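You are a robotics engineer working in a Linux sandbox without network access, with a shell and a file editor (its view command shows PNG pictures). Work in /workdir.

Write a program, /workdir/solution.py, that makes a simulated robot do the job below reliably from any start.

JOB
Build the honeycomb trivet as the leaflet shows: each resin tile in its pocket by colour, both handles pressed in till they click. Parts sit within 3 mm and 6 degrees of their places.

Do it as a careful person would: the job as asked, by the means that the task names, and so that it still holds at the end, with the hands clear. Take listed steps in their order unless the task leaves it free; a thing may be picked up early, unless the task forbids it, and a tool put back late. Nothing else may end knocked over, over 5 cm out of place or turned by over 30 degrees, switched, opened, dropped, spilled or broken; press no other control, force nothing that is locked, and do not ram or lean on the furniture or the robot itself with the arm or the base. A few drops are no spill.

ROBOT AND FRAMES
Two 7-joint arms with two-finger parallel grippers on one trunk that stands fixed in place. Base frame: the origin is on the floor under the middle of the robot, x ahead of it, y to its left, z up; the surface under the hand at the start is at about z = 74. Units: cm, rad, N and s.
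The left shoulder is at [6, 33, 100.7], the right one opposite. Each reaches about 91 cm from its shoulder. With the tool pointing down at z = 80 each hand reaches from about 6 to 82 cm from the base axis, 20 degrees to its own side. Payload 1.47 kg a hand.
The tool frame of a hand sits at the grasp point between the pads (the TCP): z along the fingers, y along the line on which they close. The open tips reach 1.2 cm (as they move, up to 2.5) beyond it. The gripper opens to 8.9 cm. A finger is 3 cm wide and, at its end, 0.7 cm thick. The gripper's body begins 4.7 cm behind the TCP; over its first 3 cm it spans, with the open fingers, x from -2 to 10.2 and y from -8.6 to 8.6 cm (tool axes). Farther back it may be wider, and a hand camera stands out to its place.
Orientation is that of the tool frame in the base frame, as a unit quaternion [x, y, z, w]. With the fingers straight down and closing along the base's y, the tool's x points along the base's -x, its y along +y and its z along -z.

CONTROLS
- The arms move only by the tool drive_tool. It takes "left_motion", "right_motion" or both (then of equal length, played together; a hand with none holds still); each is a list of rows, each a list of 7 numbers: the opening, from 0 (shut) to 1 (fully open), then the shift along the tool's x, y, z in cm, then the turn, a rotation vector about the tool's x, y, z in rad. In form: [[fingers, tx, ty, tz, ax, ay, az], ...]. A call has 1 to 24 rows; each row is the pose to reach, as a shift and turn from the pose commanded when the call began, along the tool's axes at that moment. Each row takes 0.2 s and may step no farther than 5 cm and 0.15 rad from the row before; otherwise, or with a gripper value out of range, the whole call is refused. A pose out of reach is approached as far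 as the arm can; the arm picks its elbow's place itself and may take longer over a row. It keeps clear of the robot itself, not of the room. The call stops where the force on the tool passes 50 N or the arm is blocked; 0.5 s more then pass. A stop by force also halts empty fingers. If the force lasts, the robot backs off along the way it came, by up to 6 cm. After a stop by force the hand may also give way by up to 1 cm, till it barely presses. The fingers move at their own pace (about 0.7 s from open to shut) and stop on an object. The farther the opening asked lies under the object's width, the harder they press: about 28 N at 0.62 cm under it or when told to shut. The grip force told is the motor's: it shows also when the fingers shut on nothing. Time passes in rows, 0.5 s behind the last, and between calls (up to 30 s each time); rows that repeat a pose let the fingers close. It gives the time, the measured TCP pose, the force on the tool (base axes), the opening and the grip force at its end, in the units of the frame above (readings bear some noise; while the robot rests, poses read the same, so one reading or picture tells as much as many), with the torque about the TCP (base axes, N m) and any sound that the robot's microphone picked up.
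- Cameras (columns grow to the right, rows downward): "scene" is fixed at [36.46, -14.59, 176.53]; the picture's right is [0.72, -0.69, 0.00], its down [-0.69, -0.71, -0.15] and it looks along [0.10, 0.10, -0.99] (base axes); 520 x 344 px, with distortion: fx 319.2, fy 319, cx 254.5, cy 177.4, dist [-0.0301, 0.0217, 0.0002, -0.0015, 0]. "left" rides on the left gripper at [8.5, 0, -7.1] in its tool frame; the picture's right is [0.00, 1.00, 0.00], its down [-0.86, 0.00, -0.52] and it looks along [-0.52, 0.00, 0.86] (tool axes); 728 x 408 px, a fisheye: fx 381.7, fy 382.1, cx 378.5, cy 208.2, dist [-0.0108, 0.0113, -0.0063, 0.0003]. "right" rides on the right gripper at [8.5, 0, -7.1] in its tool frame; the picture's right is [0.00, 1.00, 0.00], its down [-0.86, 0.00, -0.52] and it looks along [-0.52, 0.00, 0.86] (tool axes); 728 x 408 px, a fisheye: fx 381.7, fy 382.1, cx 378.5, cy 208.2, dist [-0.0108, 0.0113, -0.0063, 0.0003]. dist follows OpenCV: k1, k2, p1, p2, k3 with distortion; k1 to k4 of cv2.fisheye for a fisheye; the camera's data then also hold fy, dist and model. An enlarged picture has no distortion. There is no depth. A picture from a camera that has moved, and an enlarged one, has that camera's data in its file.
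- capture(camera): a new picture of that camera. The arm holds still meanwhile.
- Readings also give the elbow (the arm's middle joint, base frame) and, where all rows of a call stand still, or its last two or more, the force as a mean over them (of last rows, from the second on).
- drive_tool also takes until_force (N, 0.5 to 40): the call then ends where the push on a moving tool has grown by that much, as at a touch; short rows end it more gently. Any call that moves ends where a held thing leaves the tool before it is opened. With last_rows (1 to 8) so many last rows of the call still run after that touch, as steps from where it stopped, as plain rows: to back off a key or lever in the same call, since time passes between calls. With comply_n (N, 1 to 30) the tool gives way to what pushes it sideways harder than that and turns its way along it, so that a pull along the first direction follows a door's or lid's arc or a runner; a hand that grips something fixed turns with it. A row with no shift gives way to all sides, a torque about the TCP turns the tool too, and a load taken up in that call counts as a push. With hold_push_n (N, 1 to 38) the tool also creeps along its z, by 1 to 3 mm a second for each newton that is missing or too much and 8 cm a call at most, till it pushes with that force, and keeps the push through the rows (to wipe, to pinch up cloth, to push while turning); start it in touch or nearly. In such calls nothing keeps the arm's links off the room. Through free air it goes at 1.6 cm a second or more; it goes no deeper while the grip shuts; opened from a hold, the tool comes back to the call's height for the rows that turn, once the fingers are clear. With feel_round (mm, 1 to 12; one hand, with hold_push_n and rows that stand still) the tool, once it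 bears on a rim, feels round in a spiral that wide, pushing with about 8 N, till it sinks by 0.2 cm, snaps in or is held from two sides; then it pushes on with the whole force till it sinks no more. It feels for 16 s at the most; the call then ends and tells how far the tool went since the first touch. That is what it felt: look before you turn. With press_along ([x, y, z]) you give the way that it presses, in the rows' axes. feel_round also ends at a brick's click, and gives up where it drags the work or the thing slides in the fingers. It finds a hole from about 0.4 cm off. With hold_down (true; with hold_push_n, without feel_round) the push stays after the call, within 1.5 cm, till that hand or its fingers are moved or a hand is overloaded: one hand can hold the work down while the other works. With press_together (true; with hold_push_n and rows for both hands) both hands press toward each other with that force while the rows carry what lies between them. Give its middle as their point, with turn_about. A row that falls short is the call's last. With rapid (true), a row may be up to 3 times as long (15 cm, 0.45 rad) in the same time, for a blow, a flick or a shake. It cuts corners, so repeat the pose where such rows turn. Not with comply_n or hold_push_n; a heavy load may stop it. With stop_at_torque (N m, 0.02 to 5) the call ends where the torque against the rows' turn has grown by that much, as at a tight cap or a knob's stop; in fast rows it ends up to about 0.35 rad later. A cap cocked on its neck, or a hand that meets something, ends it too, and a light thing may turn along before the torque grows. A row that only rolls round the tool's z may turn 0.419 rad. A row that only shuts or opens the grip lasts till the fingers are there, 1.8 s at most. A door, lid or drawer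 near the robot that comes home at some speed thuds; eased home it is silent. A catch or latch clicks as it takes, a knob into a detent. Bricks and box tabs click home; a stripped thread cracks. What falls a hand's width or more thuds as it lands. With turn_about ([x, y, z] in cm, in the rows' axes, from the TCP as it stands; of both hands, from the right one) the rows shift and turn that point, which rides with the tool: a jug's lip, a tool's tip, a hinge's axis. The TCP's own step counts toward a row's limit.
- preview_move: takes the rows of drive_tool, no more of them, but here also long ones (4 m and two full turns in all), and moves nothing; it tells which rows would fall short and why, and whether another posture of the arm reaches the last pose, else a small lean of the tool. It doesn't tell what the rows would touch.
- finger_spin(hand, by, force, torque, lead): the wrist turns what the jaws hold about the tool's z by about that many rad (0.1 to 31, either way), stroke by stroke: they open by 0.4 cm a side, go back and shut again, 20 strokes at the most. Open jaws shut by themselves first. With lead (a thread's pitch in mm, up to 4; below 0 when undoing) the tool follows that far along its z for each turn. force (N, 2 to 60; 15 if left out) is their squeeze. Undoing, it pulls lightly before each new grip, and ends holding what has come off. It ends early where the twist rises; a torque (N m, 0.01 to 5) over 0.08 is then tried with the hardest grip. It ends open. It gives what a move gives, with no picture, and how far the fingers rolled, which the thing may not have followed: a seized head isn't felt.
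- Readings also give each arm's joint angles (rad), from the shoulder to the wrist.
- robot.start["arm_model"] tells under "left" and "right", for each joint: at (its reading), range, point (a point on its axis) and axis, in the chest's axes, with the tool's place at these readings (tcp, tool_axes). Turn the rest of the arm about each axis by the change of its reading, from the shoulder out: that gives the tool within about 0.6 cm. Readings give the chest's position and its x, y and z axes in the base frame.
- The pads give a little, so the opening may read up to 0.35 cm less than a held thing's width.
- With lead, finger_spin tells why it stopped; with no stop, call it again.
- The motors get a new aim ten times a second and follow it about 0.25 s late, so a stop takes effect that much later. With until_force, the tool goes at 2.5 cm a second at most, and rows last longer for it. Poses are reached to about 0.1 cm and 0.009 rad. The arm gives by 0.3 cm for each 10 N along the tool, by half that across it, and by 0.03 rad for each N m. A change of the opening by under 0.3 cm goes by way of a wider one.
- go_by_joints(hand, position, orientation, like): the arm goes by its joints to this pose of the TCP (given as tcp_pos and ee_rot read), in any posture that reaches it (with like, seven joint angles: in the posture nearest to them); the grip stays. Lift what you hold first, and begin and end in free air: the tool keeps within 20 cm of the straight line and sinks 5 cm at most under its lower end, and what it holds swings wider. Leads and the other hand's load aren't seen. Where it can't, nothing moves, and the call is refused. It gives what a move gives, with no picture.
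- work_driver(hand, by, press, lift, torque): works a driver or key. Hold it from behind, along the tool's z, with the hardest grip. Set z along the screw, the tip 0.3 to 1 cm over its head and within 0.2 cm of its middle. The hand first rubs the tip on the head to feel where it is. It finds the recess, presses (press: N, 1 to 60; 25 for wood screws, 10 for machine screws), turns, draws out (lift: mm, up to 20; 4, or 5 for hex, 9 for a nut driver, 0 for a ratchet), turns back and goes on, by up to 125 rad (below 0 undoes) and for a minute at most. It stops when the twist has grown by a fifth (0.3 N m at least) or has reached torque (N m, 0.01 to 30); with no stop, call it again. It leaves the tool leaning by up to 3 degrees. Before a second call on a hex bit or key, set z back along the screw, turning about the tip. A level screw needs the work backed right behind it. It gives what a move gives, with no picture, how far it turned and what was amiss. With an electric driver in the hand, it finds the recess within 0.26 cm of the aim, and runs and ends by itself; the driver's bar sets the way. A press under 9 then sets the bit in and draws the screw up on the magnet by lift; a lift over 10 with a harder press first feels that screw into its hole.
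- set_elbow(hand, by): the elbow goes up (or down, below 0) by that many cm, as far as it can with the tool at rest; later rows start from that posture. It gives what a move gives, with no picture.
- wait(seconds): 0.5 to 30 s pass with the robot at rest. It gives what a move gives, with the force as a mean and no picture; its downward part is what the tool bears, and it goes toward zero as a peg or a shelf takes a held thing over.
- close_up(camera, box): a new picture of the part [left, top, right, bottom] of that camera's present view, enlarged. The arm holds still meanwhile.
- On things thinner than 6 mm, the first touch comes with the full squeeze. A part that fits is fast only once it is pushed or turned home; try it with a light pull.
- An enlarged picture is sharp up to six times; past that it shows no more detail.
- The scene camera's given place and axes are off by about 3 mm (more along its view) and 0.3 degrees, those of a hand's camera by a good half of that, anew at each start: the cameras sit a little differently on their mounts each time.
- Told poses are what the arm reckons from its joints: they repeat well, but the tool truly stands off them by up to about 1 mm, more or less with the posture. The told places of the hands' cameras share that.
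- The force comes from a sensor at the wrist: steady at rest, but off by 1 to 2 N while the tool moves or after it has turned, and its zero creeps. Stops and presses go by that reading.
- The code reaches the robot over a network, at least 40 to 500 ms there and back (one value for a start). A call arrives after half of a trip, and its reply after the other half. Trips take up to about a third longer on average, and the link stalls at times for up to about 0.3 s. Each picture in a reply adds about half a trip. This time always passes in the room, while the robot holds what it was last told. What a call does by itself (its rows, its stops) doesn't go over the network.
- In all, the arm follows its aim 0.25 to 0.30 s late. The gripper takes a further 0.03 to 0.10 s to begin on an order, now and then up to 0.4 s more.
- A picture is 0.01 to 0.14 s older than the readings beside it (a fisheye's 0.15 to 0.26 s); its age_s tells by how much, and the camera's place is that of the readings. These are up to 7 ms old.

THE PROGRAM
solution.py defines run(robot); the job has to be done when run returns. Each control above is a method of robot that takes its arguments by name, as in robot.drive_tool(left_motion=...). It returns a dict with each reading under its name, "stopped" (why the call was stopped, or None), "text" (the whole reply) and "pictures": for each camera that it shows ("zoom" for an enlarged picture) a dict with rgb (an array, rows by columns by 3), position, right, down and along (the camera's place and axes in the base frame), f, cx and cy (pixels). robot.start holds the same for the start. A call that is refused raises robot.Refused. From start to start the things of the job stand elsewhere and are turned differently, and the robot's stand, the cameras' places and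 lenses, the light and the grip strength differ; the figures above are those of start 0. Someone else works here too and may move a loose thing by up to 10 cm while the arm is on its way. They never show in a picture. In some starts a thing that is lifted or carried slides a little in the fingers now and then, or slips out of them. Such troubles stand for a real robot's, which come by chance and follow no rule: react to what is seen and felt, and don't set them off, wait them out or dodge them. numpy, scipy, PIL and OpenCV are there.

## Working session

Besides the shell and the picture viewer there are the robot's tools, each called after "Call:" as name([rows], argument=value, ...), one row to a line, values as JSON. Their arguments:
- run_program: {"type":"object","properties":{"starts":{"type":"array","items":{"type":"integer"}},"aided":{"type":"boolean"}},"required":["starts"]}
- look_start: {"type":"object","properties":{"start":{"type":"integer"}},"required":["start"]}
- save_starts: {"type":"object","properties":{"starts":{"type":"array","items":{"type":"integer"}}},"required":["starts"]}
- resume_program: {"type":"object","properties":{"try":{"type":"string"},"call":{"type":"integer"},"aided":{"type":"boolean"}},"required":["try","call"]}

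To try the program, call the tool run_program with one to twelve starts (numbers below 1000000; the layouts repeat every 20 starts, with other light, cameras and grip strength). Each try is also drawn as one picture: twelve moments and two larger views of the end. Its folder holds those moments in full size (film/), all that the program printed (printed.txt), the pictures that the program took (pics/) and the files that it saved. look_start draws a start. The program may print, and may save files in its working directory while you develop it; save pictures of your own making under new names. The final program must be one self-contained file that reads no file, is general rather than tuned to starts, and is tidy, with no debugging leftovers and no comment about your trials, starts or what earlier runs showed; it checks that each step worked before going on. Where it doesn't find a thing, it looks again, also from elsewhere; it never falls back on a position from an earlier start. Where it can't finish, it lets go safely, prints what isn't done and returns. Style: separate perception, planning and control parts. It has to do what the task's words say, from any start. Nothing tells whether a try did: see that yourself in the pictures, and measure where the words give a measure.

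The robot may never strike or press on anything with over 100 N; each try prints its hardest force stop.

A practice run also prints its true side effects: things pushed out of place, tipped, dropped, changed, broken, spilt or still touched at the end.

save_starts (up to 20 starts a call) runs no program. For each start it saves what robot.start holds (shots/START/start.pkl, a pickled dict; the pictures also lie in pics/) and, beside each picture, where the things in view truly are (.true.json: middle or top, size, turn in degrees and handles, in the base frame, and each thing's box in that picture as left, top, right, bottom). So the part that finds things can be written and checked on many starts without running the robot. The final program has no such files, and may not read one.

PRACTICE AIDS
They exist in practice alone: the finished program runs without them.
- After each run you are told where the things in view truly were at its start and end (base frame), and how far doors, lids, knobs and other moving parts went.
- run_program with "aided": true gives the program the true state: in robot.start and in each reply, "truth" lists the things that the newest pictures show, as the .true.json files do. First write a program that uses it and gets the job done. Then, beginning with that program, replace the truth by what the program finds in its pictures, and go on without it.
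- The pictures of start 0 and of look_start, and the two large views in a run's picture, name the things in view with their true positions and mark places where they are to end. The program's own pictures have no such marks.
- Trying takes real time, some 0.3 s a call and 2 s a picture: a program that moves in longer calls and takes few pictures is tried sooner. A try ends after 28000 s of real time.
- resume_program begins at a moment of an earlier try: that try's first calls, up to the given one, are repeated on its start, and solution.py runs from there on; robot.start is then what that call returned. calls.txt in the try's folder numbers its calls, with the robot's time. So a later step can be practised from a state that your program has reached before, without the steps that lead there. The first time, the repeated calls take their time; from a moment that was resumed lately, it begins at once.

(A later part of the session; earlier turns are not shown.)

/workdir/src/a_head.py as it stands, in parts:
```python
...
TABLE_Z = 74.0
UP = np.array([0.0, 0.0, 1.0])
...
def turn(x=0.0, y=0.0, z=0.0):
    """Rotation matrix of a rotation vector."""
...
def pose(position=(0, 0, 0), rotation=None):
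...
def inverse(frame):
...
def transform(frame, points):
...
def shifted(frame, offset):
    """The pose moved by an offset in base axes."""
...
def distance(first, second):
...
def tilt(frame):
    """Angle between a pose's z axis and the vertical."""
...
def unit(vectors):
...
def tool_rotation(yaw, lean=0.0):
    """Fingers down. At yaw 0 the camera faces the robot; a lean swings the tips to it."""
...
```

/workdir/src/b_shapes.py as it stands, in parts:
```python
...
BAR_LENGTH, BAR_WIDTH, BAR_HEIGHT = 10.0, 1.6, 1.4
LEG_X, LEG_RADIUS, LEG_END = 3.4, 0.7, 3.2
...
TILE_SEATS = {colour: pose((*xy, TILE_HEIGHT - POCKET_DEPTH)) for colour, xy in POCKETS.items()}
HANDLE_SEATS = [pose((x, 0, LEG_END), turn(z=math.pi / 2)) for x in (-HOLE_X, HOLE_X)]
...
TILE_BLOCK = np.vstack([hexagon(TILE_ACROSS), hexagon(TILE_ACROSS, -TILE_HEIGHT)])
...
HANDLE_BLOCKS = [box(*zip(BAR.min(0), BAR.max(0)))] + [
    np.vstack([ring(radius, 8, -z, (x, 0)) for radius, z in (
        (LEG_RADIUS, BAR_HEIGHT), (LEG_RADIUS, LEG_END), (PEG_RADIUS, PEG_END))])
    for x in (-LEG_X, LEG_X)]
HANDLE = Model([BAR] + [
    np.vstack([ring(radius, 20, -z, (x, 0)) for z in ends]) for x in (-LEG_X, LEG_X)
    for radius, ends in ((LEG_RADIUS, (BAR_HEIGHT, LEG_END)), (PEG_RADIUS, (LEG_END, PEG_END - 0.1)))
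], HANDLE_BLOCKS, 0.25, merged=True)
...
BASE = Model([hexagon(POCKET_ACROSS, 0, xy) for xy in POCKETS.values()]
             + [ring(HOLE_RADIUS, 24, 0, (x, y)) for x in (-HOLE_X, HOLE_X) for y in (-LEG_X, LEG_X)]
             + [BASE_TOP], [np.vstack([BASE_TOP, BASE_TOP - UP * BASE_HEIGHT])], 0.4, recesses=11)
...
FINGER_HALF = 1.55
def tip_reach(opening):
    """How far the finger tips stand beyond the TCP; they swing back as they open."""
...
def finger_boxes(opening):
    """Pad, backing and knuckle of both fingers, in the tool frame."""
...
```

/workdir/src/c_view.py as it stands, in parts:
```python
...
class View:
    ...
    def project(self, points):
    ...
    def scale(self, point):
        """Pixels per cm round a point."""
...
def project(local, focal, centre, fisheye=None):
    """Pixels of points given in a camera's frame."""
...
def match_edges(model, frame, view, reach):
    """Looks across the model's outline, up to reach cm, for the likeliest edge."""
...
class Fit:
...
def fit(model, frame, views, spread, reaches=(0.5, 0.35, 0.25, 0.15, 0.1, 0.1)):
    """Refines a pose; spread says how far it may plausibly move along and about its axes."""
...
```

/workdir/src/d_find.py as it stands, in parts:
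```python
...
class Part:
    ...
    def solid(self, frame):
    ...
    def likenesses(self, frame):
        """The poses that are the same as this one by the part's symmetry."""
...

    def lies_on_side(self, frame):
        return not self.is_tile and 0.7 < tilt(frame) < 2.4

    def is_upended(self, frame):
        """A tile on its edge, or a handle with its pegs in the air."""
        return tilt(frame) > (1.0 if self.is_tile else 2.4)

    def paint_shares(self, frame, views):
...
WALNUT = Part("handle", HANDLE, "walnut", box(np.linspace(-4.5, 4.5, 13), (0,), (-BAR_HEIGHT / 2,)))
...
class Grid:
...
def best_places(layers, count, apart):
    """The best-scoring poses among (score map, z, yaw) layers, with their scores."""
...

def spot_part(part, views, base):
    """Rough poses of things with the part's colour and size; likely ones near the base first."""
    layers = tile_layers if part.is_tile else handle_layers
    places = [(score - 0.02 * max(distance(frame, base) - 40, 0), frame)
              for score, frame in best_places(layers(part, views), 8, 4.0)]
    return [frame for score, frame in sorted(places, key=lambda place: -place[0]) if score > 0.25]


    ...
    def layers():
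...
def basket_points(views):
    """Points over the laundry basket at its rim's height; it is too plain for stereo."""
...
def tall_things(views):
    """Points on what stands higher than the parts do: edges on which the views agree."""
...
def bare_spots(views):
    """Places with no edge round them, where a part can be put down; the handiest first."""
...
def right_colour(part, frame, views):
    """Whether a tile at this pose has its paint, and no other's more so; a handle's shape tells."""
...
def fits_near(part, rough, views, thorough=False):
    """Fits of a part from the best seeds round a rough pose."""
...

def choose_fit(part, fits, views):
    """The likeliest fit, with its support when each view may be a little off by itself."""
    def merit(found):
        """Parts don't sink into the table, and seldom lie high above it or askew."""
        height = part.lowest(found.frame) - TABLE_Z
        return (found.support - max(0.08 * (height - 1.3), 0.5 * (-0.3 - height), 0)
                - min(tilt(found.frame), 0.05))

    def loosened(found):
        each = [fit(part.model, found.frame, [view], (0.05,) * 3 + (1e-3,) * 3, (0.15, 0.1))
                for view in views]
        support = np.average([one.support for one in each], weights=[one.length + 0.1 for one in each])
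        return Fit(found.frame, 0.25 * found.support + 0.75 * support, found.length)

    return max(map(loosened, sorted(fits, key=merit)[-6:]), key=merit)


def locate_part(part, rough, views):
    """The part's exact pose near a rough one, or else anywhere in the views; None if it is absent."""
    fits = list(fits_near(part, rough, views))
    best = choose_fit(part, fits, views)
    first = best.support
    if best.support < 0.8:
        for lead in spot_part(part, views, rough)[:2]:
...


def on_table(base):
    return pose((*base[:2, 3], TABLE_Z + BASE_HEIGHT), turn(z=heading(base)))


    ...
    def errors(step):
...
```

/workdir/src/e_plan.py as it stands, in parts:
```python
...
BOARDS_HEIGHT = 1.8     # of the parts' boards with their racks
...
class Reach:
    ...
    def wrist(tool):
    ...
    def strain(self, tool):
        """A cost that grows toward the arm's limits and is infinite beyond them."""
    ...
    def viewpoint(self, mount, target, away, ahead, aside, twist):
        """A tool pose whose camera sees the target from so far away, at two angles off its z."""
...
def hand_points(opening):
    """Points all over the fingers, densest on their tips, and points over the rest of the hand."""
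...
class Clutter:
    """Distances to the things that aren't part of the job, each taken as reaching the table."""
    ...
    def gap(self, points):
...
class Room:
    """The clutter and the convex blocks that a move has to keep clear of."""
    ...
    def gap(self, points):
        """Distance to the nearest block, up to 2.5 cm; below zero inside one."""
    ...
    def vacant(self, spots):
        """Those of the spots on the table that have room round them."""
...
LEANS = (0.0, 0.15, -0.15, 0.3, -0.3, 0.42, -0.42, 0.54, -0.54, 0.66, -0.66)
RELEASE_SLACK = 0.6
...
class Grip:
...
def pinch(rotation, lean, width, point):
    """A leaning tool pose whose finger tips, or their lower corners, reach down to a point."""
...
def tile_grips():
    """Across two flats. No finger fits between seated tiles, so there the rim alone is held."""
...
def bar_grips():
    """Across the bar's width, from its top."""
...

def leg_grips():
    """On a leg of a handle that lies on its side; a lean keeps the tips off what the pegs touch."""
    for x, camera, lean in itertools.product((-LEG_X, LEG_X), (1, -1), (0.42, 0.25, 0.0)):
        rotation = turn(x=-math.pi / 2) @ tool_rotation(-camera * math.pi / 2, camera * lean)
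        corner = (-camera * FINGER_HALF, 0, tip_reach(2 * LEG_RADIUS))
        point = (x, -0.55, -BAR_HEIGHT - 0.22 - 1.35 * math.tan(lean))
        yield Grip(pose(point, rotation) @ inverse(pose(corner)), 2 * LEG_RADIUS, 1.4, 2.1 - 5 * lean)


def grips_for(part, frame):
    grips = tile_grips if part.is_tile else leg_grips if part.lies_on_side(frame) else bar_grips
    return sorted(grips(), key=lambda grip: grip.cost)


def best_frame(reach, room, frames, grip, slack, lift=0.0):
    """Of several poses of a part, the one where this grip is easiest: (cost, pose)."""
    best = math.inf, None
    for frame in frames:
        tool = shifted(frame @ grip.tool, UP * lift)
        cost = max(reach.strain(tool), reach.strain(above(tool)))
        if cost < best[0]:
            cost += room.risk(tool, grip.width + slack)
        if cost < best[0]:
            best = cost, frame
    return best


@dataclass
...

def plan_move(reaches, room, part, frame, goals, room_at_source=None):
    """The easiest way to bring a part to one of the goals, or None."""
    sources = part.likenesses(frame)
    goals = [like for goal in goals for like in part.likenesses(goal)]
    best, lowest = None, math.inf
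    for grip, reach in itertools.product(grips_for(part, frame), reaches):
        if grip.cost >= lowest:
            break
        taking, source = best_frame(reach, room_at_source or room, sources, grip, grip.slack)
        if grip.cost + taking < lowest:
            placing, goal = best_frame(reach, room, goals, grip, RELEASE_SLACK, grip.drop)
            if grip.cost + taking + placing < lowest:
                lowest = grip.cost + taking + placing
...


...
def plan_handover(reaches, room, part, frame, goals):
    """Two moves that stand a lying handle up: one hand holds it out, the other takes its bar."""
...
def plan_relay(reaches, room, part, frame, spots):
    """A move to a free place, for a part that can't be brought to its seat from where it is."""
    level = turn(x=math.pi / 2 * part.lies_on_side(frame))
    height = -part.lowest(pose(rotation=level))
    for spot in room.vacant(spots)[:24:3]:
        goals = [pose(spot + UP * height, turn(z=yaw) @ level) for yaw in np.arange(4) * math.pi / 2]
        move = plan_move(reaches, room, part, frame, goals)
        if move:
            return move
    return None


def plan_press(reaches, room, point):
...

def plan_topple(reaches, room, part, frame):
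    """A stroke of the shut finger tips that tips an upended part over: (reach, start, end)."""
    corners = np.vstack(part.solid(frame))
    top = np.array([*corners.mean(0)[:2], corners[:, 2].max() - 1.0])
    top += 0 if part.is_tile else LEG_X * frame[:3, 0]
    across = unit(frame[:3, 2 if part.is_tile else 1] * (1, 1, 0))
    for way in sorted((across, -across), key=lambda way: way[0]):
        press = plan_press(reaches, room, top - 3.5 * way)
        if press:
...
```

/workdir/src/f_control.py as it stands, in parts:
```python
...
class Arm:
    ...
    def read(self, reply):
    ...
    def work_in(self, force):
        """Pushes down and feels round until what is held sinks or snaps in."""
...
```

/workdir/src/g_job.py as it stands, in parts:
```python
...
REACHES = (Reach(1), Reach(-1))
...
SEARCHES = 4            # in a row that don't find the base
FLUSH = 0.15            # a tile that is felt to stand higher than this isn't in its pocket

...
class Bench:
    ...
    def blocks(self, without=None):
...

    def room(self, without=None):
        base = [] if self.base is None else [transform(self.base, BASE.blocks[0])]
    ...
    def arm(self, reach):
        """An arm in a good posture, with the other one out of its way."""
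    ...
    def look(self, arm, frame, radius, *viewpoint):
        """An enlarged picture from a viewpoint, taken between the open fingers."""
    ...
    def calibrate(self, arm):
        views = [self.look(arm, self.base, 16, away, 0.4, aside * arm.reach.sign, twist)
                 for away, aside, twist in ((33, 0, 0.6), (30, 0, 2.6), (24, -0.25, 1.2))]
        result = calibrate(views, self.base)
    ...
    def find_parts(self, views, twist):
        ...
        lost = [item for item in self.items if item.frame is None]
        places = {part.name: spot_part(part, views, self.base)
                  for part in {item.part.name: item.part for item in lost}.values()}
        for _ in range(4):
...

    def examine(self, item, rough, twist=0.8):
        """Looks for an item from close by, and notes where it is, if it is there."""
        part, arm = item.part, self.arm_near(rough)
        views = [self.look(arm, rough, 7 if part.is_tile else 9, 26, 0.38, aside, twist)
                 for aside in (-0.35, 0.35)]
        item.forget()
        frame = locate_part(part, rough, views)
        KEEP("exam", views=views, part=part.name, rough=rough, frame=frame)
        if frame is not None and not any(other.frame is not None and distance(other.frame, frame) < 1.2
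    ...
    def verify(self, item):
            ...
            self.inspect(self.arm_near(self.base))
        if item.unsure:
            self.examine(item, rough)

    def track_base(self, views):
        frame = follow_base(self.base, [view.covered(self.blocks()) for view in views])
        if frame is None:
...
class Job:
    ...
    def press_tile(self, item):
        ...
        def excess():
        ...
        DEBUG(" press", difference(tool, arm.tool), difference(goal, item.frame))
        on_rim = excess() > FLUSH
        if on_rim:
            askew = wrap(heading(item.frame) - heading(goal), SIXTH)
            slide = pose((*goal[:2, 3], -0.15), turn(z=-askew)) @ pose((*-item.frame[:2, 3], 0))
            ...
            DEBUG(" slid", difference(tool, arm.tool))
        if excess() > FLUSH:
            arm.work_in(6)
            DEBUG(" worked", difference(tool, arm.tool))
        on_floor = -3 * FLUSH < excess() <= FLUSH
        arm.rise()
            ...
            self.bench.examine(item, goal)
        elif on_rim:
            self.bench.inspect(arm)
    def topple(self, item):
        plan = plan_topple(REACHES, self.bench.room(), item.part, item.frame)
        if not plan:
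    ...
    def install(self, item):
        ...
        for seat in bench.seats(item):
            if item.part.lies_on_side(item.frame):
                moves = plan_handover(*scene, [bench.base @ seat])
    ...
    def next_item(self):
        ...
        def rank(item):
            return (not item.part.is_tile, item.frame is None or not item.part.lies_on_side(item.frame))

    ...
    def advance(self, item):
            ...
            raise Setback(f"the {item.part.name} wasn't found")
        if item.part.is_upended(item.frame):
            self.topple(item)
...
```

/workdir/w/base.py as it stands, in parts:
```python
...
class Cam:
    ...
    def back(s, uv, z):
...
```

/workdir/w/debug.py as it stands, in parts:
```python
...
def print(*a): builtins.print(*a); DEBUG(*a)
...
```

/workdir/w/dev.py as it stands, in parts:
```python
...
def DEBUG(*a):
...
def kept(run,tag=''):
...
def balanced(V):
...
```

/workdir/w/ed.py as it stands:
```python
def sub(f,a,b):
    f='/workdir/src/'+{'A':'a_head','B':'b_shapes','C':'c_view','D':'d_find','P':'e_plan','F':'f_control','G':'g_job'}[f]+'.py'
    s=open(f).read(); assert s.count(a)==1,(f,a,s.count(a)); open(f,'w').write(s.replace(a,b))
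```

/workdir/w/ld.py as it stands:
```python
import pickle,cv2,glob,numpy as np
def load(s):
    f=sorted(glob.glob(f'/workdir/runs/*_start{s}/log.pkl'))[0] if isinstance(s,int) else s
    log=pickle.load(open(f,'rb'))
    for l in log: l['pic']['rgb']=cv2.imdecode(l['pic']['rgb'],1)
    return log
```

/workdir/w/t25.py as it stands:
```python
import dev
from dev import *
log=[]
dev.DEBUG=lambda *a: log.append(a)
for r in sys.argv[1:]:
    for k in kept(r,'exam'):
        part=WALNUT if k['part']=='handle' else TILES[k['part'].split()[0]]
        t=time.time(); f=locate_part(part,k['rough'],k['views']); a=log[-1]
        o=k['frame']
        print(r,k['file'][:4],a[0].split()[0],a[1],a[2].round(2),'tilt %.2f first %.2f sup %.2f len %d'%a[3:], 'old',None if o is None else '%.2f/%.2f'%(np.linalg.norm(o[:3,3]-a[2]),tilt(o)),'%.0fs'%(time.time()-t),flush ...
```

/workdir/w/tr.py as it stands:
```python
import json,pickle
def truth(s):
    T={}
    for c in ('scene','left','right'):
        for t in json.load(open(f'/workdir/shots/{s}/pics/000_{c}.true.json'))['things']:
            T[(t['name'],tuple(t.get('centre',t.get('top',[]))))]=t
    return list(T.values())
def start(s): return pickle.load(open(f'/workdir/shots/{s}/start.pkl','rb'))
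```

View /tmp/a.png

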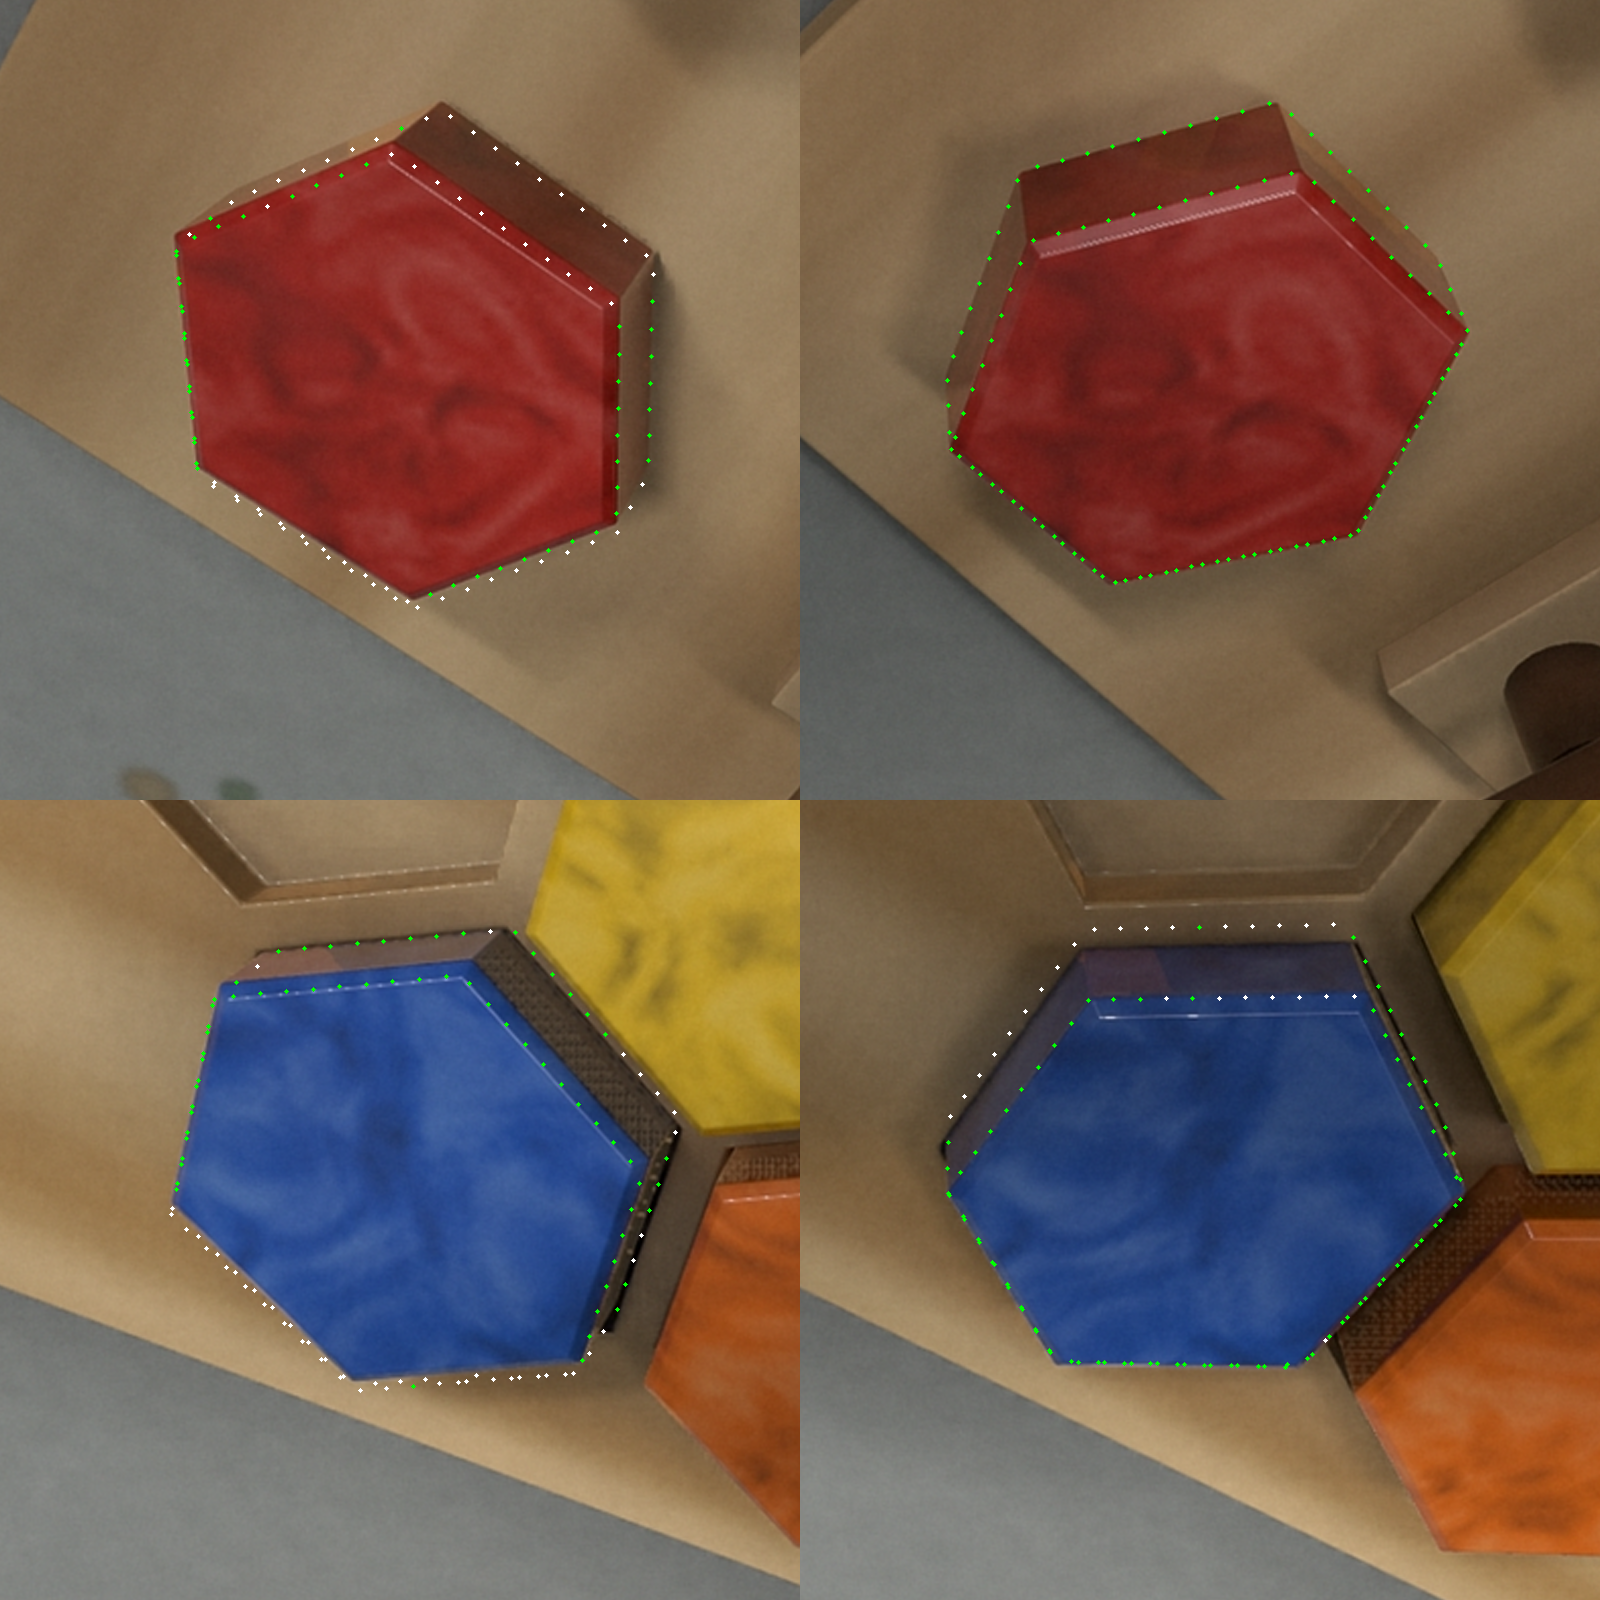

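```bash
cd /workdir/w; python - <<'E'
from ed import sub
sub('D','''[view], (0.05,) * 3 + (1e-3,) * 3, (0.15, 0.1))''','''[view], (0.05,) * 3 + (1e-3,) * 3, (0.25, 0.15, 0.1))''')
sub('D','''        """Parts don't sink into the table, and seldom lie high above it or askew."""
        height = part.lowest(found.frame) - TABLE_Z
        return (found.support - max(0.08 * (height - 1.3), 0.5 * (-0.3 - height), 0)
                - min(tilt(found.frame), 0.05))
''','''        """Parts don't sink into the table, and seldom lie high above it or askew."""
        height = part.lowest(found.frame) - TABLE_Z
        return (found.support - max(0.08 * (height - 1.3), 0.5 * (-0.3 - height), 0)
                - min(tilt(found.frame), 0.05))
''')
sub('D','''    return max(map(loosened, sorted(fits, key=merit)[-6:]), key=merit)
''','''    fits = [found for found in fits if found.length > 30
            and not any(part.overlaps(found.frame, other) for other in taken)]
    return max(map(loosened, sorted(fits, key=merit)[-10:]), key=merit, default=Fit(np.eye(4), 0, 0))
''')
sub('D','def choose_fit(part, fits, views):','def choose_fit(part, fits, views, taken):')
s=open('/workdir/src/d_find.py').read()
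a=s.index('def locate_part'); b=s.index('def on_table')
s=s[:a]+'''def locate_part(part, rough, views, taken):
    """The part's exact pose near a rough one, or else anywhere in the views; None if it is absent.

    The taken poses are those of its twin.
    """
    fits = list(fits_near(part, rough, views))
    best = choose_fit(part, fits, views, taken)
    if best.support < 0.8:
        for lead in spot_part(part, views, rough, taken)[:2]:
            fits += fits_near(part, lead, views, thorough=True)
        best = choose_fit(part, fits, views, taken)
    found = best.support > (0.6 if part.is_tile else 0.7) and right_colour(part, best.frame, views)
    DEBUG(part.name, found, best.frame[:3, 3], tilt(best.frame), len(fits), best.support, round(best.length))
    return best.frame if found else None


'''+s[b:]
open('/workdir/src/d_find.py','w').write(s)
sub('D','''def spot_part(part, views, base):
    """Rough poses of things with the part's colour and size; likely ones near the base first."""''','''def spot_part(part, views, centre, taken):
    """Rough poses of things with the part's colour and size; likely ones near a centre first."""''')
sub('D','''    places = [(score - 0.02 * max(distance(frame, base) - 40, 0), frame)
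              for score, frame in best_places(layers(part, views), 8, 4.0)]
''','''    places = [(score - 0.02 * max(distance(frame, centre) - 40, 0), frame)
              for score, frame in best_places(layers(part, views), 8, 4.0)
              if not any(part.overlaps(frame, other) for other in taken)]
''')
sub('D','''    def lies_on_side(self, frame):
        return not self.is_tile and 0.7 < tilt(frame) < 2.4

    def is_upended(self, frame):
        """A tile on its edge, or a handle with its pegs in the air."""
        return tilt(frame) > (1.0 if self.is_tile else 2.4)
''','''    def has_fallen(self, frame):
        """Whether it is a handle that lies on its side or on its back."""
        return not self.is_tile and tilt(frame) > 0.7

    def is_on_edge(self, frame):
        return self.is_tile and tilt(frame) > 1.0

    def overlaps(self, frame, other):
        gaps = transform(frame, self.spots)[:, None] - transform(other, self.spots)
        return np.median(np.linalg.norm(gaps, axis=2).min(1)) < 1.2
''')
# planning
s=open('/workdir/src/e_plan.py').read()
a=s.index('def leg_grips'); b=s.index('def best_frame')
s=s[:a]+'''def leg_grips():
    """On a leg of a fallen handle; a lean keeps the tips off what the pegs touch."""
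    for x, camera, lean in itertools.product((-LEG_X, LEG_X), (1, -1), (0.42, 0.25, 0.0)):
        rotation = turn(x=-math.pi / 2) @ tool_rotation(-camera * math.pi / 2, camera * lean)
        corner = (-camera * FINGER_HALF, 0, tip_reach(2 * LEG_RADIUS))
        point = (x, -0.55, -BAR_HEIGHT - 0.22 - 1.35 * math.tan(lean))
        yield Grip(pose(point, rotation) @ inverse(pose(corner)), 2 * LEG_RADIUS, 1.4, 2.1 - 5 * lean)


def lifting_grips():
    """All that will lift a fallen handle: also a leg from its peg, or the bar between the legs."""
    yield from leg_grips()
    for x, camera, lean in itertools.product((-LEG_X, LEG_X), (1, -1), (0.6, 0.9, 1.2)):
        rotation = turn(x=-math.pi / 2) @ tool_rotation(-camera * math.pi / 2, -camera * lean)
        point = (x, 0, -BAR_HEIGHT - 0.22 - BAR_WIDTH / 2 / math.tan(lean))
        yield Grip(pose(point, rotation) @ pose(-UP * tip_reach(2 * LEG_RADIUS)), 2 * LEG_RADIUS, 1.4, 0.5)
    for yaw, lean in itertools.product((0, math.pi), LEANS):
        tool = pinch(turn(x=-math.pi / 2) @ tool_rotation(yaw), lean, BAR_HEIGHT,
                     np.array([0, -0.55, -BAR_HEIGHT / 2]))
        yield Grip(tool, BAR_HEIGHT, 1.2, 0.3 + 2 * abs(lean))


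def grips_for(part, frame):
    return tile_grips() if part.is_tile else leg_grips() if part.has_fallen(frame) else bar_grips()


'''+s[b:]
open('/workdir/src/e_plan.py','w').write(s)
sub('P','''def plan_move(reaches, room, part, frame, goals, room_at_source=None):
    """The easiest way to bring a part to one of the goals, or None."""
    sources = part.likenesses(frame)
    goals = [like for goal in goals for like in part.likenesses(goal)]
    best, lowest = None, math.inf
    for grip, reach in itertools.product(grips_for(part, frame), reaches):
        if grip.cost >= lowest:
            break
        taking, source = best_frame(reach, room_at_source or room, sources, grip, grip.slack)
        if grip.cost + taking < lowest:
            placing, goal = best_frame(reach, room, goals, grip, RELEASE_SLACK, grip.drop)
''','''def plan_move(reaches, room, part, frame, goals, room_at_source=None, grips=None):
    """The easiest way to bring a part to one of the goals, or None."""
    def choices(frames):
        """Their likenesses in which the finger tips stay above what the part rests on."""
        pads = transform(grip.tool, np.vstack(finger_boxes(grip.width)[::3]))
        return [like for one in frames for like in part.likenesses(one)
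                if transform(like, pads)[:, 2].min() > part.lowest(like) + 0.1]

    best, lowest = None, math.inf
    grips = sorted(grips or grips_for(part, frame), key=lambda grip: grip.cost)
    for grip, reach in itertools.product(grips, reaches):
        if grip.cost >= lowest:
            break
        taking, source = best_frame(reach, room_at_source or room, choices([frame]), grip, grip.slack)
        if grip.cost + taking < lowest:
            placing, goal = best_frame(reach, room, choices(goals), grip, RELEASE_SLACK, grip.drop)
''')
sub('P','''    """A move to a free place, for a part that can't be brought to its seat from where it is."""
    level = turn(x=math.pi / 2 * part.lies_on_side(frame))
    height = -part.lowest(pose(rotation=level))
    for spot in room.vacant(spots)[:24:3]:
        goals = [pose(spot + UP * height, turn(z=yaw) @ level) for yaw in np.arange(4) * math.pi / 2]
        move = plan_move(reaches, room, part, frame, goals)
''','''    """A move to a free place, for a part that can't be brought to its seat from where it is.

    A fallen handle is laid on its side, or so near to that that it rolls there.
    """
    fallen = part.has_fallen(frame)
    poses = [pose(rotation=turn(z=yaw) @ turn(x=roll)) for roll in ((math.pi / 2, 2.15) if fallen else (0,))
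             for yaw in np.arange(4) * math.pi / 2]
    for spot in room.vacant(spots)[:24:3]:
        goals = [shifted(goal, spot - UP * part.lowest(goal)) for goal in poses]
        move = plan_move(reaches, room, part, frame, goals, grips=lifting_grips() if fallen else None)
''')
sub('P','''def plan_topple(reaches, room, part, frame):
    """A stroke of the shut finger tips that tips an upended part over: (reach, start, end)."""
    corners = np.vstack(part.solid(frame))
    top = np.array([*corners.mean(0)[:2], corners[:, 2].max() - 1.0])
    top += 0 if part.is_tile else LEG_X * frame[:3, 0]
    across = unit(frame[:3, 2 if part.is_tile else 1] * (1, 1, 0))
    for way in sorted((across, -across), key=lambda way: way[0]):
''','''def plan_topple(reaches, room, frame):
    """A stroke of the shut finger tips that tips a tile off its edge: (reach, start, end)."""
    corners = transform(frame, TILE_BLOCK)
    top = np.array([*corners.mean(0)[:2], corners[:, 2].max() - 1.0])
    across = unit(frame[:3, 2] * (1, 1, 0))
    for way in sorted((across, -across), key=lambda way: -room.clutter.gap(corners + 4 * way)):
''')
# job
sub('G','plan_topple(REACHES, self.bench.room(), item.part, item.frame)','plan_topple(REACHES, self.bench.room(), item.frame)')
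sub('G','            if item.part.lies_on_side(item.frame):','            if item.part.has_fallen(item.frame):')
sub('G','not item.part.lies_on_side(item.frame))','not item.part.has_fallen(item.frame))')
sub('G','item.part.is_upended(item.frame)','item.part.is_on_edge(item.frame)')
sub('G','''        places = {part.name: spot_part(part, views, self.base)
''','''        places = {part.name: spot_part(part, views, self.base, self.poses_of(part))
''')
sub('G','''    def room(self, without=None):''','''    def poses_of(self, part):
        return [item.frame for item in self.items if item.part is part and item.frame is not None]

    def room(self, without=None):''')
sub('G','''    def examine(self, item, rough, twist=0.8):''','''    def examine(self, item, rough, twist=0.8, margin=0.0):''')
sub('G','''self.look(arm, rough, 7 if part.is_tile else 9, 26, 0.38, aside, twist)''','''self.look(arm, rough, (7 if part.is_tile else 9) + margin, 26 + margin, 0.38, aside, twist)''')
sub('G','''        frame = locate_part(part, rough, views)
''','''        frame = locate_part(part, rough, views, self.poses_of(part))
''')
sub('G','''        if item.unsure:
            self.examine(item, rough)
''','''        if item.unsure:
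            self.examine(item, rough, margin=5.0)
            if item.frame is not None and distance(item.frame, rough) > 4:
                self.examine(item, item.frame)
''')
sub('G','''        on_rim = excess() > FLUSH
        if on_rim:
''','''        doubtful = excess() > FLUSH or distance(item.frame, goal) > 0.15 or tilt(item.frame) > 0.05
        if doubtful and excess() > FLUSH / 2:
''')
sub('G','''        if excess() > FLUSH:
            arm.work_in(6)''','''        if doubtful and excess() > FLUSH / 2:
            arm.work_in(6)''')
sub('G','-3 * FLUSH < excess() <= FLUSH','-2 * FLUSH < excess() <= FLUSH')
sub('G','        elif on_rim:','        elif doubtful:')
sub('G','FLUSH = 0.15            #','FLUSH = 0.3             #')
sub('G','((33, 0, 0.6), (30, 0, 2.6), (24, -0.25, 1.2))','((31, 0.1, 0.6), (30, 0, 2.6), (26, -0.42, 1.0))')
E
cat > t27.py <<'E'
from dev import *
mount=pose((8.5,0,-7.1))
for b in [(46.2,9.9),(65.6,-6.9),(40.1,-3.4),(64.5,4.1),(42.2,-8.5)]:
    for R in REACHES:
        o=[]
        for away,aside,tw in ((33, 0, 0.6),(31, 0.1, 0.6), (30, 0, 2.6),(24, -0.25, 1.2), (26, -0.42, 1.0)):
            t=R.viewpoint(mount,np.array([*b,76.6]),away,.4,aside*R.sign,tw); o.append('%s %.1f'%(R.wrist(t)[:2].round(),R.strain(t)))
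        print(b,R.sign,*o,sep=' | ')
# grips: fingers clear of the handle itself?
room=Room(Clutter(np.zeros((0,3))),HANDLE_BLOCKS)
print([round(room.gap(transform(g.tool,hand_points(round(g.width+g.slack,1))[0])),2) for g in lifting_grips()])
for r,ns in (('017_start410',['k039']),('017_start401',['k036','k037','k046','k051']),('017_start417',['k037','k049','k056']),('017_start400',['k043']),('017_start418',['k105','k116']),('016_start311',['k004','k003','k005']),('014_start212',['k%03d'%i for i in range(3,12)])):
    V=balanced(kept(r,'survey')[0]['views']); cl=Clutter(np.vstack([basket_points(V),tall_things(V)])); spots=bare_spots(V)
    base=kept(r,'check')[0]['base']
    room=Room(cl,[transform(base,BASE.blocks[0])]+[transform(base@s,TILE_BLOCK) for s in TILE_SEATS.values()])
    for k in kept(r,'exam'):
        if k['file'][:4] not in ns or k['part']!='handle': continue
        f=locate_part(WALNUT,k['rough'],k['views'],[])
        if f is None or tilt(f)<.7: print(r,k['file'],f is None); continue
        t=time.time(); h=plan_handover(REACHES,room,WALNUT,f,[base@HANDLE_SEATS[0]]); t1=time.time(); m=plan_relay(REACHES,room,WALNUT,f,spots)
        print(r,k['file'][:4],f[:3,3],'tilt %.2f'%tilt(f),'handover',h and (round(h[0].cost,2),round(h[1].cost,2)),'relay',m and (round(m.cost,2),m.reach.sign,m.grip.slack,round(math.pi-tilt(m.source@m.grip.tool),2),round(math.pi-tilt(m.goal@m.grip.tool),2),round(tilt(m.goal),2),m.goal[:3,3]),'%.1f %.1f'%(t1-t,time.time()-t1))
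E
OMP_NUM_THREADS=1 python t27.py
```

```text
(46.2, 9.9) | 1 | [42. 10.] 0.5 | [43.  7.] 0.4 | [48.  7.] 0.0 | [42. 14.] 0.0 | [41. 19.] 0.0
(46.2, 9.9) | -1 | [42.  9.] 0.6 | [42. 12.] 0.5 | [47. 13.] 0.0 | [43.  5.] 0.0 | [44. -0.] 0.0
(65.6, -6.9) | 1 | [58. -5.] 0.7 | [58. -7.] 0.6 | [59. -5.] 0.1 | [62. -2.] 0.0 | [61.  3.] 0.0
(65.6, -6.9) | -1 | [61. -6.] 0.6 | [63. -3.] 0.5 | [66. -5.] 0.3 | [ 61. -11.] 0.0 | [ 59. -15.] 0.0
(40.1, -3.4) | 1 | [36. -2.] 0.6 | [36. -6.] 0.4 | [41. -7.] 0.0 | [37.  2.] 0.0 | [37.  7.] 0.0
(40.1, -3.4) | -1 | [36. -4.] 0.5 | [36. -1.] 0.4 | [41. -0.] 0.0 | [37. -8.] 0.0 | [ 36. -13.] 0.0
(64.5, 4.1) | 1 | [60.  3.] 0.6 | [61.  1.] 0.5 | [65.  2.] 0.4 | [60.  8.] 0.0 | [58. 13.] 0.0
(64.5, 4.1) | -1 | [59.  3.] 0.7 | [58.  5.] 0.5 | [61.  4.] 0.5 | [61. -0.] 0.0 | [59. -5.] 0.0
(42.2, -8.5) | 1 | [38. -7.] 0.6 | [ 38. -11.] 0.4 | [ 43. -12.] 0.0 | [40. -3.] 0.0 | [40.  2.] 0.0
(42.2, -8.5) | -1 | [38. -8.] 0.5 | [39. -5.] 0.3 | [44. -6.] 0.0 | [ 38. -13.] 0.0 | [ 37. -18.] 0.0
[np.float64(0.24), np.float64(0.21), np.float64(0.22), np.float64(0.24), np.float64(0.21), np.float64(0.22), np.float64(0.24), np.float64(0.21), np.float64(0.22), np.float64(0.24), np.float64(0.21), np.float64(0.22), np.float64(0.16), np.float64(0.2), np.float64(0.3), np.float64(0.16), np.float64(0.2), np.float64(0.3), np.float64(0.16), np.float64(0.2), np.float64(0.3), np.float64(0.16), np.float64(0.2), np.float64(0.3), np.float64(0.6), np.float64(0.6), np.float64(0.6), np.float64(0.6), np.float64(0.6), np.float64(0.6), np.float64(0.6), np.float64(0.6), np.float64(0.6), np.float64(0.6), np.float64(0.6), np.float64(0.6), np.float64(0.6), np.float64(0.6), np.float64(0.6), np.float64(0.6), np.float64(0.6), np.float64(0.6), np.float64(0.6), np.float64(0.6), np.float64(0.6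), np.float64(0.6)]
017_start410 k039 [31.248  5.413 76.919] tilt 1.53 handover None relay (np.float64(1.3), 1, 1.2, 0.05, 0.42, 1.57, array([ 38. , -18. ,  75.8])) 0.0 0.1
017_start401 k036 [ 62.725 -33.71   73.929] tilt 3.10 handover None relay (np.float32(0.51), -1, 1.4, 0.71, 0.32, 2.15, array([ 36.  , -16.  ,  75.67])) 0.0 0.1
017_start401 k037 [ 62.753 -33.875  74.704] tilt 2.07 handover None relay (np.float32(3.42), -1, 1.4, 0.92, 0.42, 1.57, array([ 36. , -16. ,  75.8])) 0.0 0.1
017_start401 k046 [62.324  1.678 77.127] tilt 2.97 handover None relay (0.5, 1, 1.4, 0.69, 0.32, 2.15, array([ 36.  , -16.  ,  75.67])) 0.0 0.1
017_start401 k051 [62.644  3.304 78.265] tilt 1.13 handover None relay (np.float64(0.24), 1, 1.4, 0.12, 0.42, 1.57, array([ 36. , -16. ,  75.8])) 0.0 0.1
017_start417 k037 [52.121 -4.437 77.093] tilt 2.97 handover None relay (0.5, 1, 1.4, 0.68, 0.32, 2.15, array([36.  , 20.  , 75.67])) 0.0 0.1
017_start417 k049 [62.318 27.551 73.998] tilt 3.11 handover None relay (0.5, 1, 1.4, 0.71, 0.32, 2.15, array([36.  , 20.  , 75.67])) 0.0 0.1
017_start417 k056 [56.076 13.474 75.711] tilt 1.58 handover None relay (0.0, -1, 1.4, 0.43, 0.42, 1.57, array([36. , 20. , 75.8])) 0.1 0.1
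017_start400 k043 [ 73.181 -10.198  73.921] tilt 3.11 handover None relay (0.5, 1, 1.4, 0.7, 0.32, 2.15, array([36.  , 12.  , 75.67])) 0.0 0.1
017_start418 k105 [ 71.531 -19.802  75.743] tilt 1.89 handover None relay (0.03, -1, 1.4, 0.74, 0.42, 1.57, array([42. ,  0. , 75.8])) 0.0 0.1
017_start418 k116 [68.935  9.199 78.53 ] tilt 1.51 handover None relay (np.float64(0.56), 1, 1.4, 0.69, 0.02, 2.15, array([42.  ,  0.  , 75.67])) 0.0 0.1
016_start311 k003 [61.612 29.765 75.072] tilt 1.69 handover None relay (np.float32(0.36), 1, 1.4, 0.54, 0.42, 1.57, array([38. , -4. , 75.8])) 0.0 0.1
014_start212 k003_exam.pkl True
014_start212 k011_exam.pkl False
```

```bash
cd /workdir/w; python - <<'E'
from ed import sub
sub('P','''        """Their likenesses in which the finger tips stay above what the part rests on."""''','''        """Their likenesses in which the pads stay above a board or the table under the part."""''')
sub('P','''transform(like, pads)[:, 2].min() > part.lowest(like) + 0.1]''','''transform(like, pads)[:, 2].min() > min(part.lowest(like) + 0.1, TABLE_Z + BOARDS_HEIGHT)]''')
E
sed -i "s/f=locate_part(part,k\['rough'\],k\['views'\])/f=locate_part(part,k['rough'],k['views'],[])/; s/first %.2f/n %d/" t25.py
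(OMP_NUM_THREADS=1 timeout 570 python t25.py 014_start212 016_start311 012_start12 012_start7 013_start102 013_start107 013_start111 013_start105 013_start106 013_start113 013_start116 013_start118 014_start200 014_start201 014_start203 014_start209 014_start210 > /tmp/e1.txt 2>&1 &  OMP_NUM_THREADS=1 timeout 570 python t25.py 017_start418 017_start401 014_start217 014_start219 016_start204 016_start215 016_start305 016_start308 016_start313 016_start314 016_start316 > /tmp/e2.txt 2>&1; wait); cat /tmp/e1.txt /tmp/e2.txt | sed 's/_start/_/; s/  */ /g' | awk '{for(i=1;i<=NF;i++) {if($i=="sup") f=$(i+1); if($i=="old") o=$(i+1)+0}; if (f<0.86 || o>0.2) print}'; cat /tmp/e1.txt /tmp/e2.txt | wc -l; tail -qn1 /tmp/e1.txt /tmp/e2.txt
```

```text
014_212 k003 handle False [61.63 39.64 75.45] tilt 1.41 n 106 sup 0.69 len 64 old 0.00/1.41 15s
014_212 k011 handle True [ 61.79 -24.08 79.19] tilt 0.03 n 22 sup 0.82 len 46 old 0.05/0.01 2s
016_311 k003 handle True [61.61 29.76 75.07] tilt 1.69 n 106 sup 0.77 len 62 old 0.00/1.69 15s
012_12 k003 handle True [61.56 39.79 75.25] tilt 1.48 n 106 sup 0.71 len 64 old 0.04/1.47 12s
012_12 k065 handle True [37.83 18.04 77.92] tilt 0.00 n 22 sup 0.97 len 46 old 2.84/0.00 2s
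012_12 k080 handle True [ 53.17 -17.94 78.76] tilt 0.00 n 22 sup 0.92 len 45 old 0.30/0.00 2s
012_7 k015 handle False [ 82.29 -13.94 75.61] tilt 2.94 n 106 sup 0.27 len 46 old None 12s
012_7 k016 handle False [82.12 -0.99 76.47] tilt 2.67 n 106 sup 0.35 len 48 old None 11s
013_102 k003 handle True [65.95 29.54 75.11] tilt 1.48 n 22 sup 0.82 len 63 old 0.01/1.48 2s
013_111 k003 handle True [61.76 29.64 75.08] tilt 1.67 n 106 sup 0.73 len 62 old 0.09/1.70 13s
013_105 k031 purple True [ 54.16 -15.96 75.92] tilt 0.01 n 39 sup 0.82 len 35 old None 3s
013_113 k041 handle True [47.84 -1.12 79.83] tilt 0.00 n 22 sup 0.84 len 46 old 0.00/0.00 2s
013_113 k046 handle True [47.83 -1.06 79.86] tilt 0.00 n 106 sup 0.79 len 45 old 0.14/0.00 13s
013_113 k051 handle True [47.78 -1.06 79.93] tilt 0.00 n 106 sup 0.76 len 45 old 0.03/0.00 12s
013_113 k056 handle True [47.82 -1.07 79.84] tilt 0.00 n 22 sup 0.85 len 45 old 0.00/0.00 2s
013_113 k061 handle True [47.69 -0.98 79.95] tilt 0.00 n 106 sup 0.76 len 45 old 0.06/0.03 12s
013_113 k066 handle True [47.78 -0.95 79.78] tilt 0.00 n 106 sup 0.77 len 45 old 0.42/0.06 12s
013_113 k071 handle True [47.67 -0.91 79.88] tilt 0.00 n 22 sup 0.85 len 45 old 0.00/0.00 2s
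013_113 k076 handle True [47.64 -0.92 79.92] tilt 0.00 n 22 sup 0.81 len 45 old 0.00/0.00 2s
013_113 k081 handle True [47.61 -0.89 79.95] tilt 0.00 n 106 sup 0.75 len 46 old 0.07/0.00 13s
013_116 k008 black True [76.29 -9.13 76.03] tilt 0.00 n 17 sup 0.85 len 67 old 0.09/0.01 1s
014_203 k016 orange False [52.56 4.46 77.56] tilt 1.63 n 17 sup 0.26 len 55 old None 2s
017_418 k016 yellow True [64.65 4.05 77.88] tilt 0.00 n 39 sup 0.75 len 67 old 0.13/0.12 4s
017_418 k021 yellow True [64.57 3.95 77.88] tilt 0.12 n 39 sup 0.71 len 67 old 0.00/0.13 4s
017_418 k027 yellow True [64.58 4.11 77.95] tilt 0.06 n 39 sup 0.72 len 67 old 0.00/0.06 4s
017_418 k031 yellow True [64.58 4.15 77.85] tilt 0.00 n 39 sup 0.71 len 67 old 0.16/0.12 4s
017_418 k037 yellow True [64.62 4.23 77.89] tilt 0.00 n 39 sup 0.82 len 67 old 0.01/0.00 4s
017_418 k041 yellow True [64.75 4.22 77.93] tilt 0.00 n 39 sup 0.73 len 67 old 0.03/0.07 4s
017_418 k045 orange True [69.77 6.54 77.87] tilt 0.00 n 39 sup 0.75 len 67 old 0.04/0.08 4s
017_418 k049 orange True [69.73 6.55 77.91] tilt 0.00 n 17 sup 0.82 len 67 old 0.09/0.00 2s
017_418 k053 orange True [69.67 6.54 77.88] tilt 0.00 n 39 sup 0.76 len 67 old 0.08/0.03 4s
017_418 k057 orange True [69.62 6.49 77.89] tilt 0.00 n 39 sup 0.73 len 67 old 0.03/0.05 4s
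017_418 k066 blue True [69.23 0.92 78.33] tilt 0.15 n 39 sup 0.76 len 67 old 0.31/0.24 4s
017_418 k072 blue True [69.09 0.82 77.89] tilt 0.00 n 39 sup 0.75 len 67 old 0.05/0.04 4s
017_418 k076 blue True [69.21 0.92 77.86] tilt 0.02 n 39 sup 0.77 len 67 old 0.00/0.02 4s
017_418 k080 blue True [69.21 0.94 77.87] tilt 0.00 n 17 sup 0.84 len 67 old 0.00/0.00 2s
017_418 k084 blue True [69.17 0.84 77.92] tilt 0.04 n 39 sup 0.71 len 67 old 0.00/0.04 4s
017_418 k088 blue True [69.28 0.96 77.89] tilt 0.02 n 39 sup 0.70 len 67 old 0.02/0.00 4s
017_418 k101 green True [65.14 9.66 77.77] tilt 0.00 n 39 sup 0.75 len 67 old 0.06/0.06 4s
017_401 k034 handle False [ 62.76 -32.73 77.24] tilt 0.58 n 64 sup 0.66 len 45 old 2.79/0.25 9s
017_401 k036 handle True [ 62.73 -33.71 73.93] tilt 3.10 n 64 sup 0.86 len 46 old 0.96/3.11 9s
017_401 k037 handle True [ 62.75 -33.87 74.7 ] tilt 2.07 n 106 sup 0.80 len 60 old 0.02/2.03 13s
017_401 k049 handle True [43.27 -5.78 79.85] tilt 0.00 n 22 sup 0.84 len 46 old 0.34/0.05 2s
017_401 k051 handle True [62.64 3.3 78.27] tilt 1.13 n 106 sup 0.93 len 50 old 0.75/0.09 15s
017_401 k057 handle True [38.66 15.93 74.71] tilt 3.11 n 106 sup 0.75 len 48 old 0.93/1.37 15s
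016_308 k009 purple True [ 43.31 -24.5 76.5 ] tilt 0.18 n 17 sup 0.80 len 68 old 0.24/0.24 2s
338
014_start210 k011 handle True [ 61.23 -25.85  78.86] tilt 0.00 n 22 sup 0.96 len 46 old 0.02/0.02 2s
016_start316 k011 handle True [ 71.82 -28.95  79.11] tilt 0.00 n 22 sup 0.97 len 45 old 0.01/0.01 2s
```

```bash
cd /workdir/w; cat > t28.py <<'E'
from dev import *
ims=[]
for r,n in (('017_start401','k057'),('014_start212','k003'),('017_start409','k043')):
    k={k['file'][:4]:k for k in kept(r,'exam')}[n]
    for v in k['views']:
        f=fit(HANDLE,k['frame'],[v],(.05,)*3+(1e-3,)*3,(.25,.15,.1)); print(f.support); F=f.frame
        m=match_edges(HANDLE,F,v,.1); e=m.errors(F); im=v.rgb[:,:,::-1].copy(); p0=transform(F,(0,0,-1.8))
        c=v.project(p0); h=6*v.scale(p0); M=np.array([[450/h,0,450-c[0]*450/h],[0,450/h,300-c[1]*450/h]]); im=cv2.warpAffine(im,M,(900,600),flags=cv2.INTER_CUBIC)
        for p,ee,w in zip(v.project(transform(F,m.points)),e,m.weights): cv2.circle(im,tuple((M@[*p,1]).astype(int)),2,(255,0,0) if w<.5 else (0,255,0) if abs(ee)<max(1,.04*v.scale(p0)) else (255,255,255),-1)
        ims.append(im)
cv2.imwrite('/tmp/a.png',np.vstack([np.hstack(ims[j:j+2]) for j in (0,2,4)]))
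E
OMP_NUM_THREADS=1 python t28.py
```

```text
0.7664481401443481
0.7383906841278076
0.4966396987438202
0.8984375
0.8548387289047241
0.8861788511276245
```

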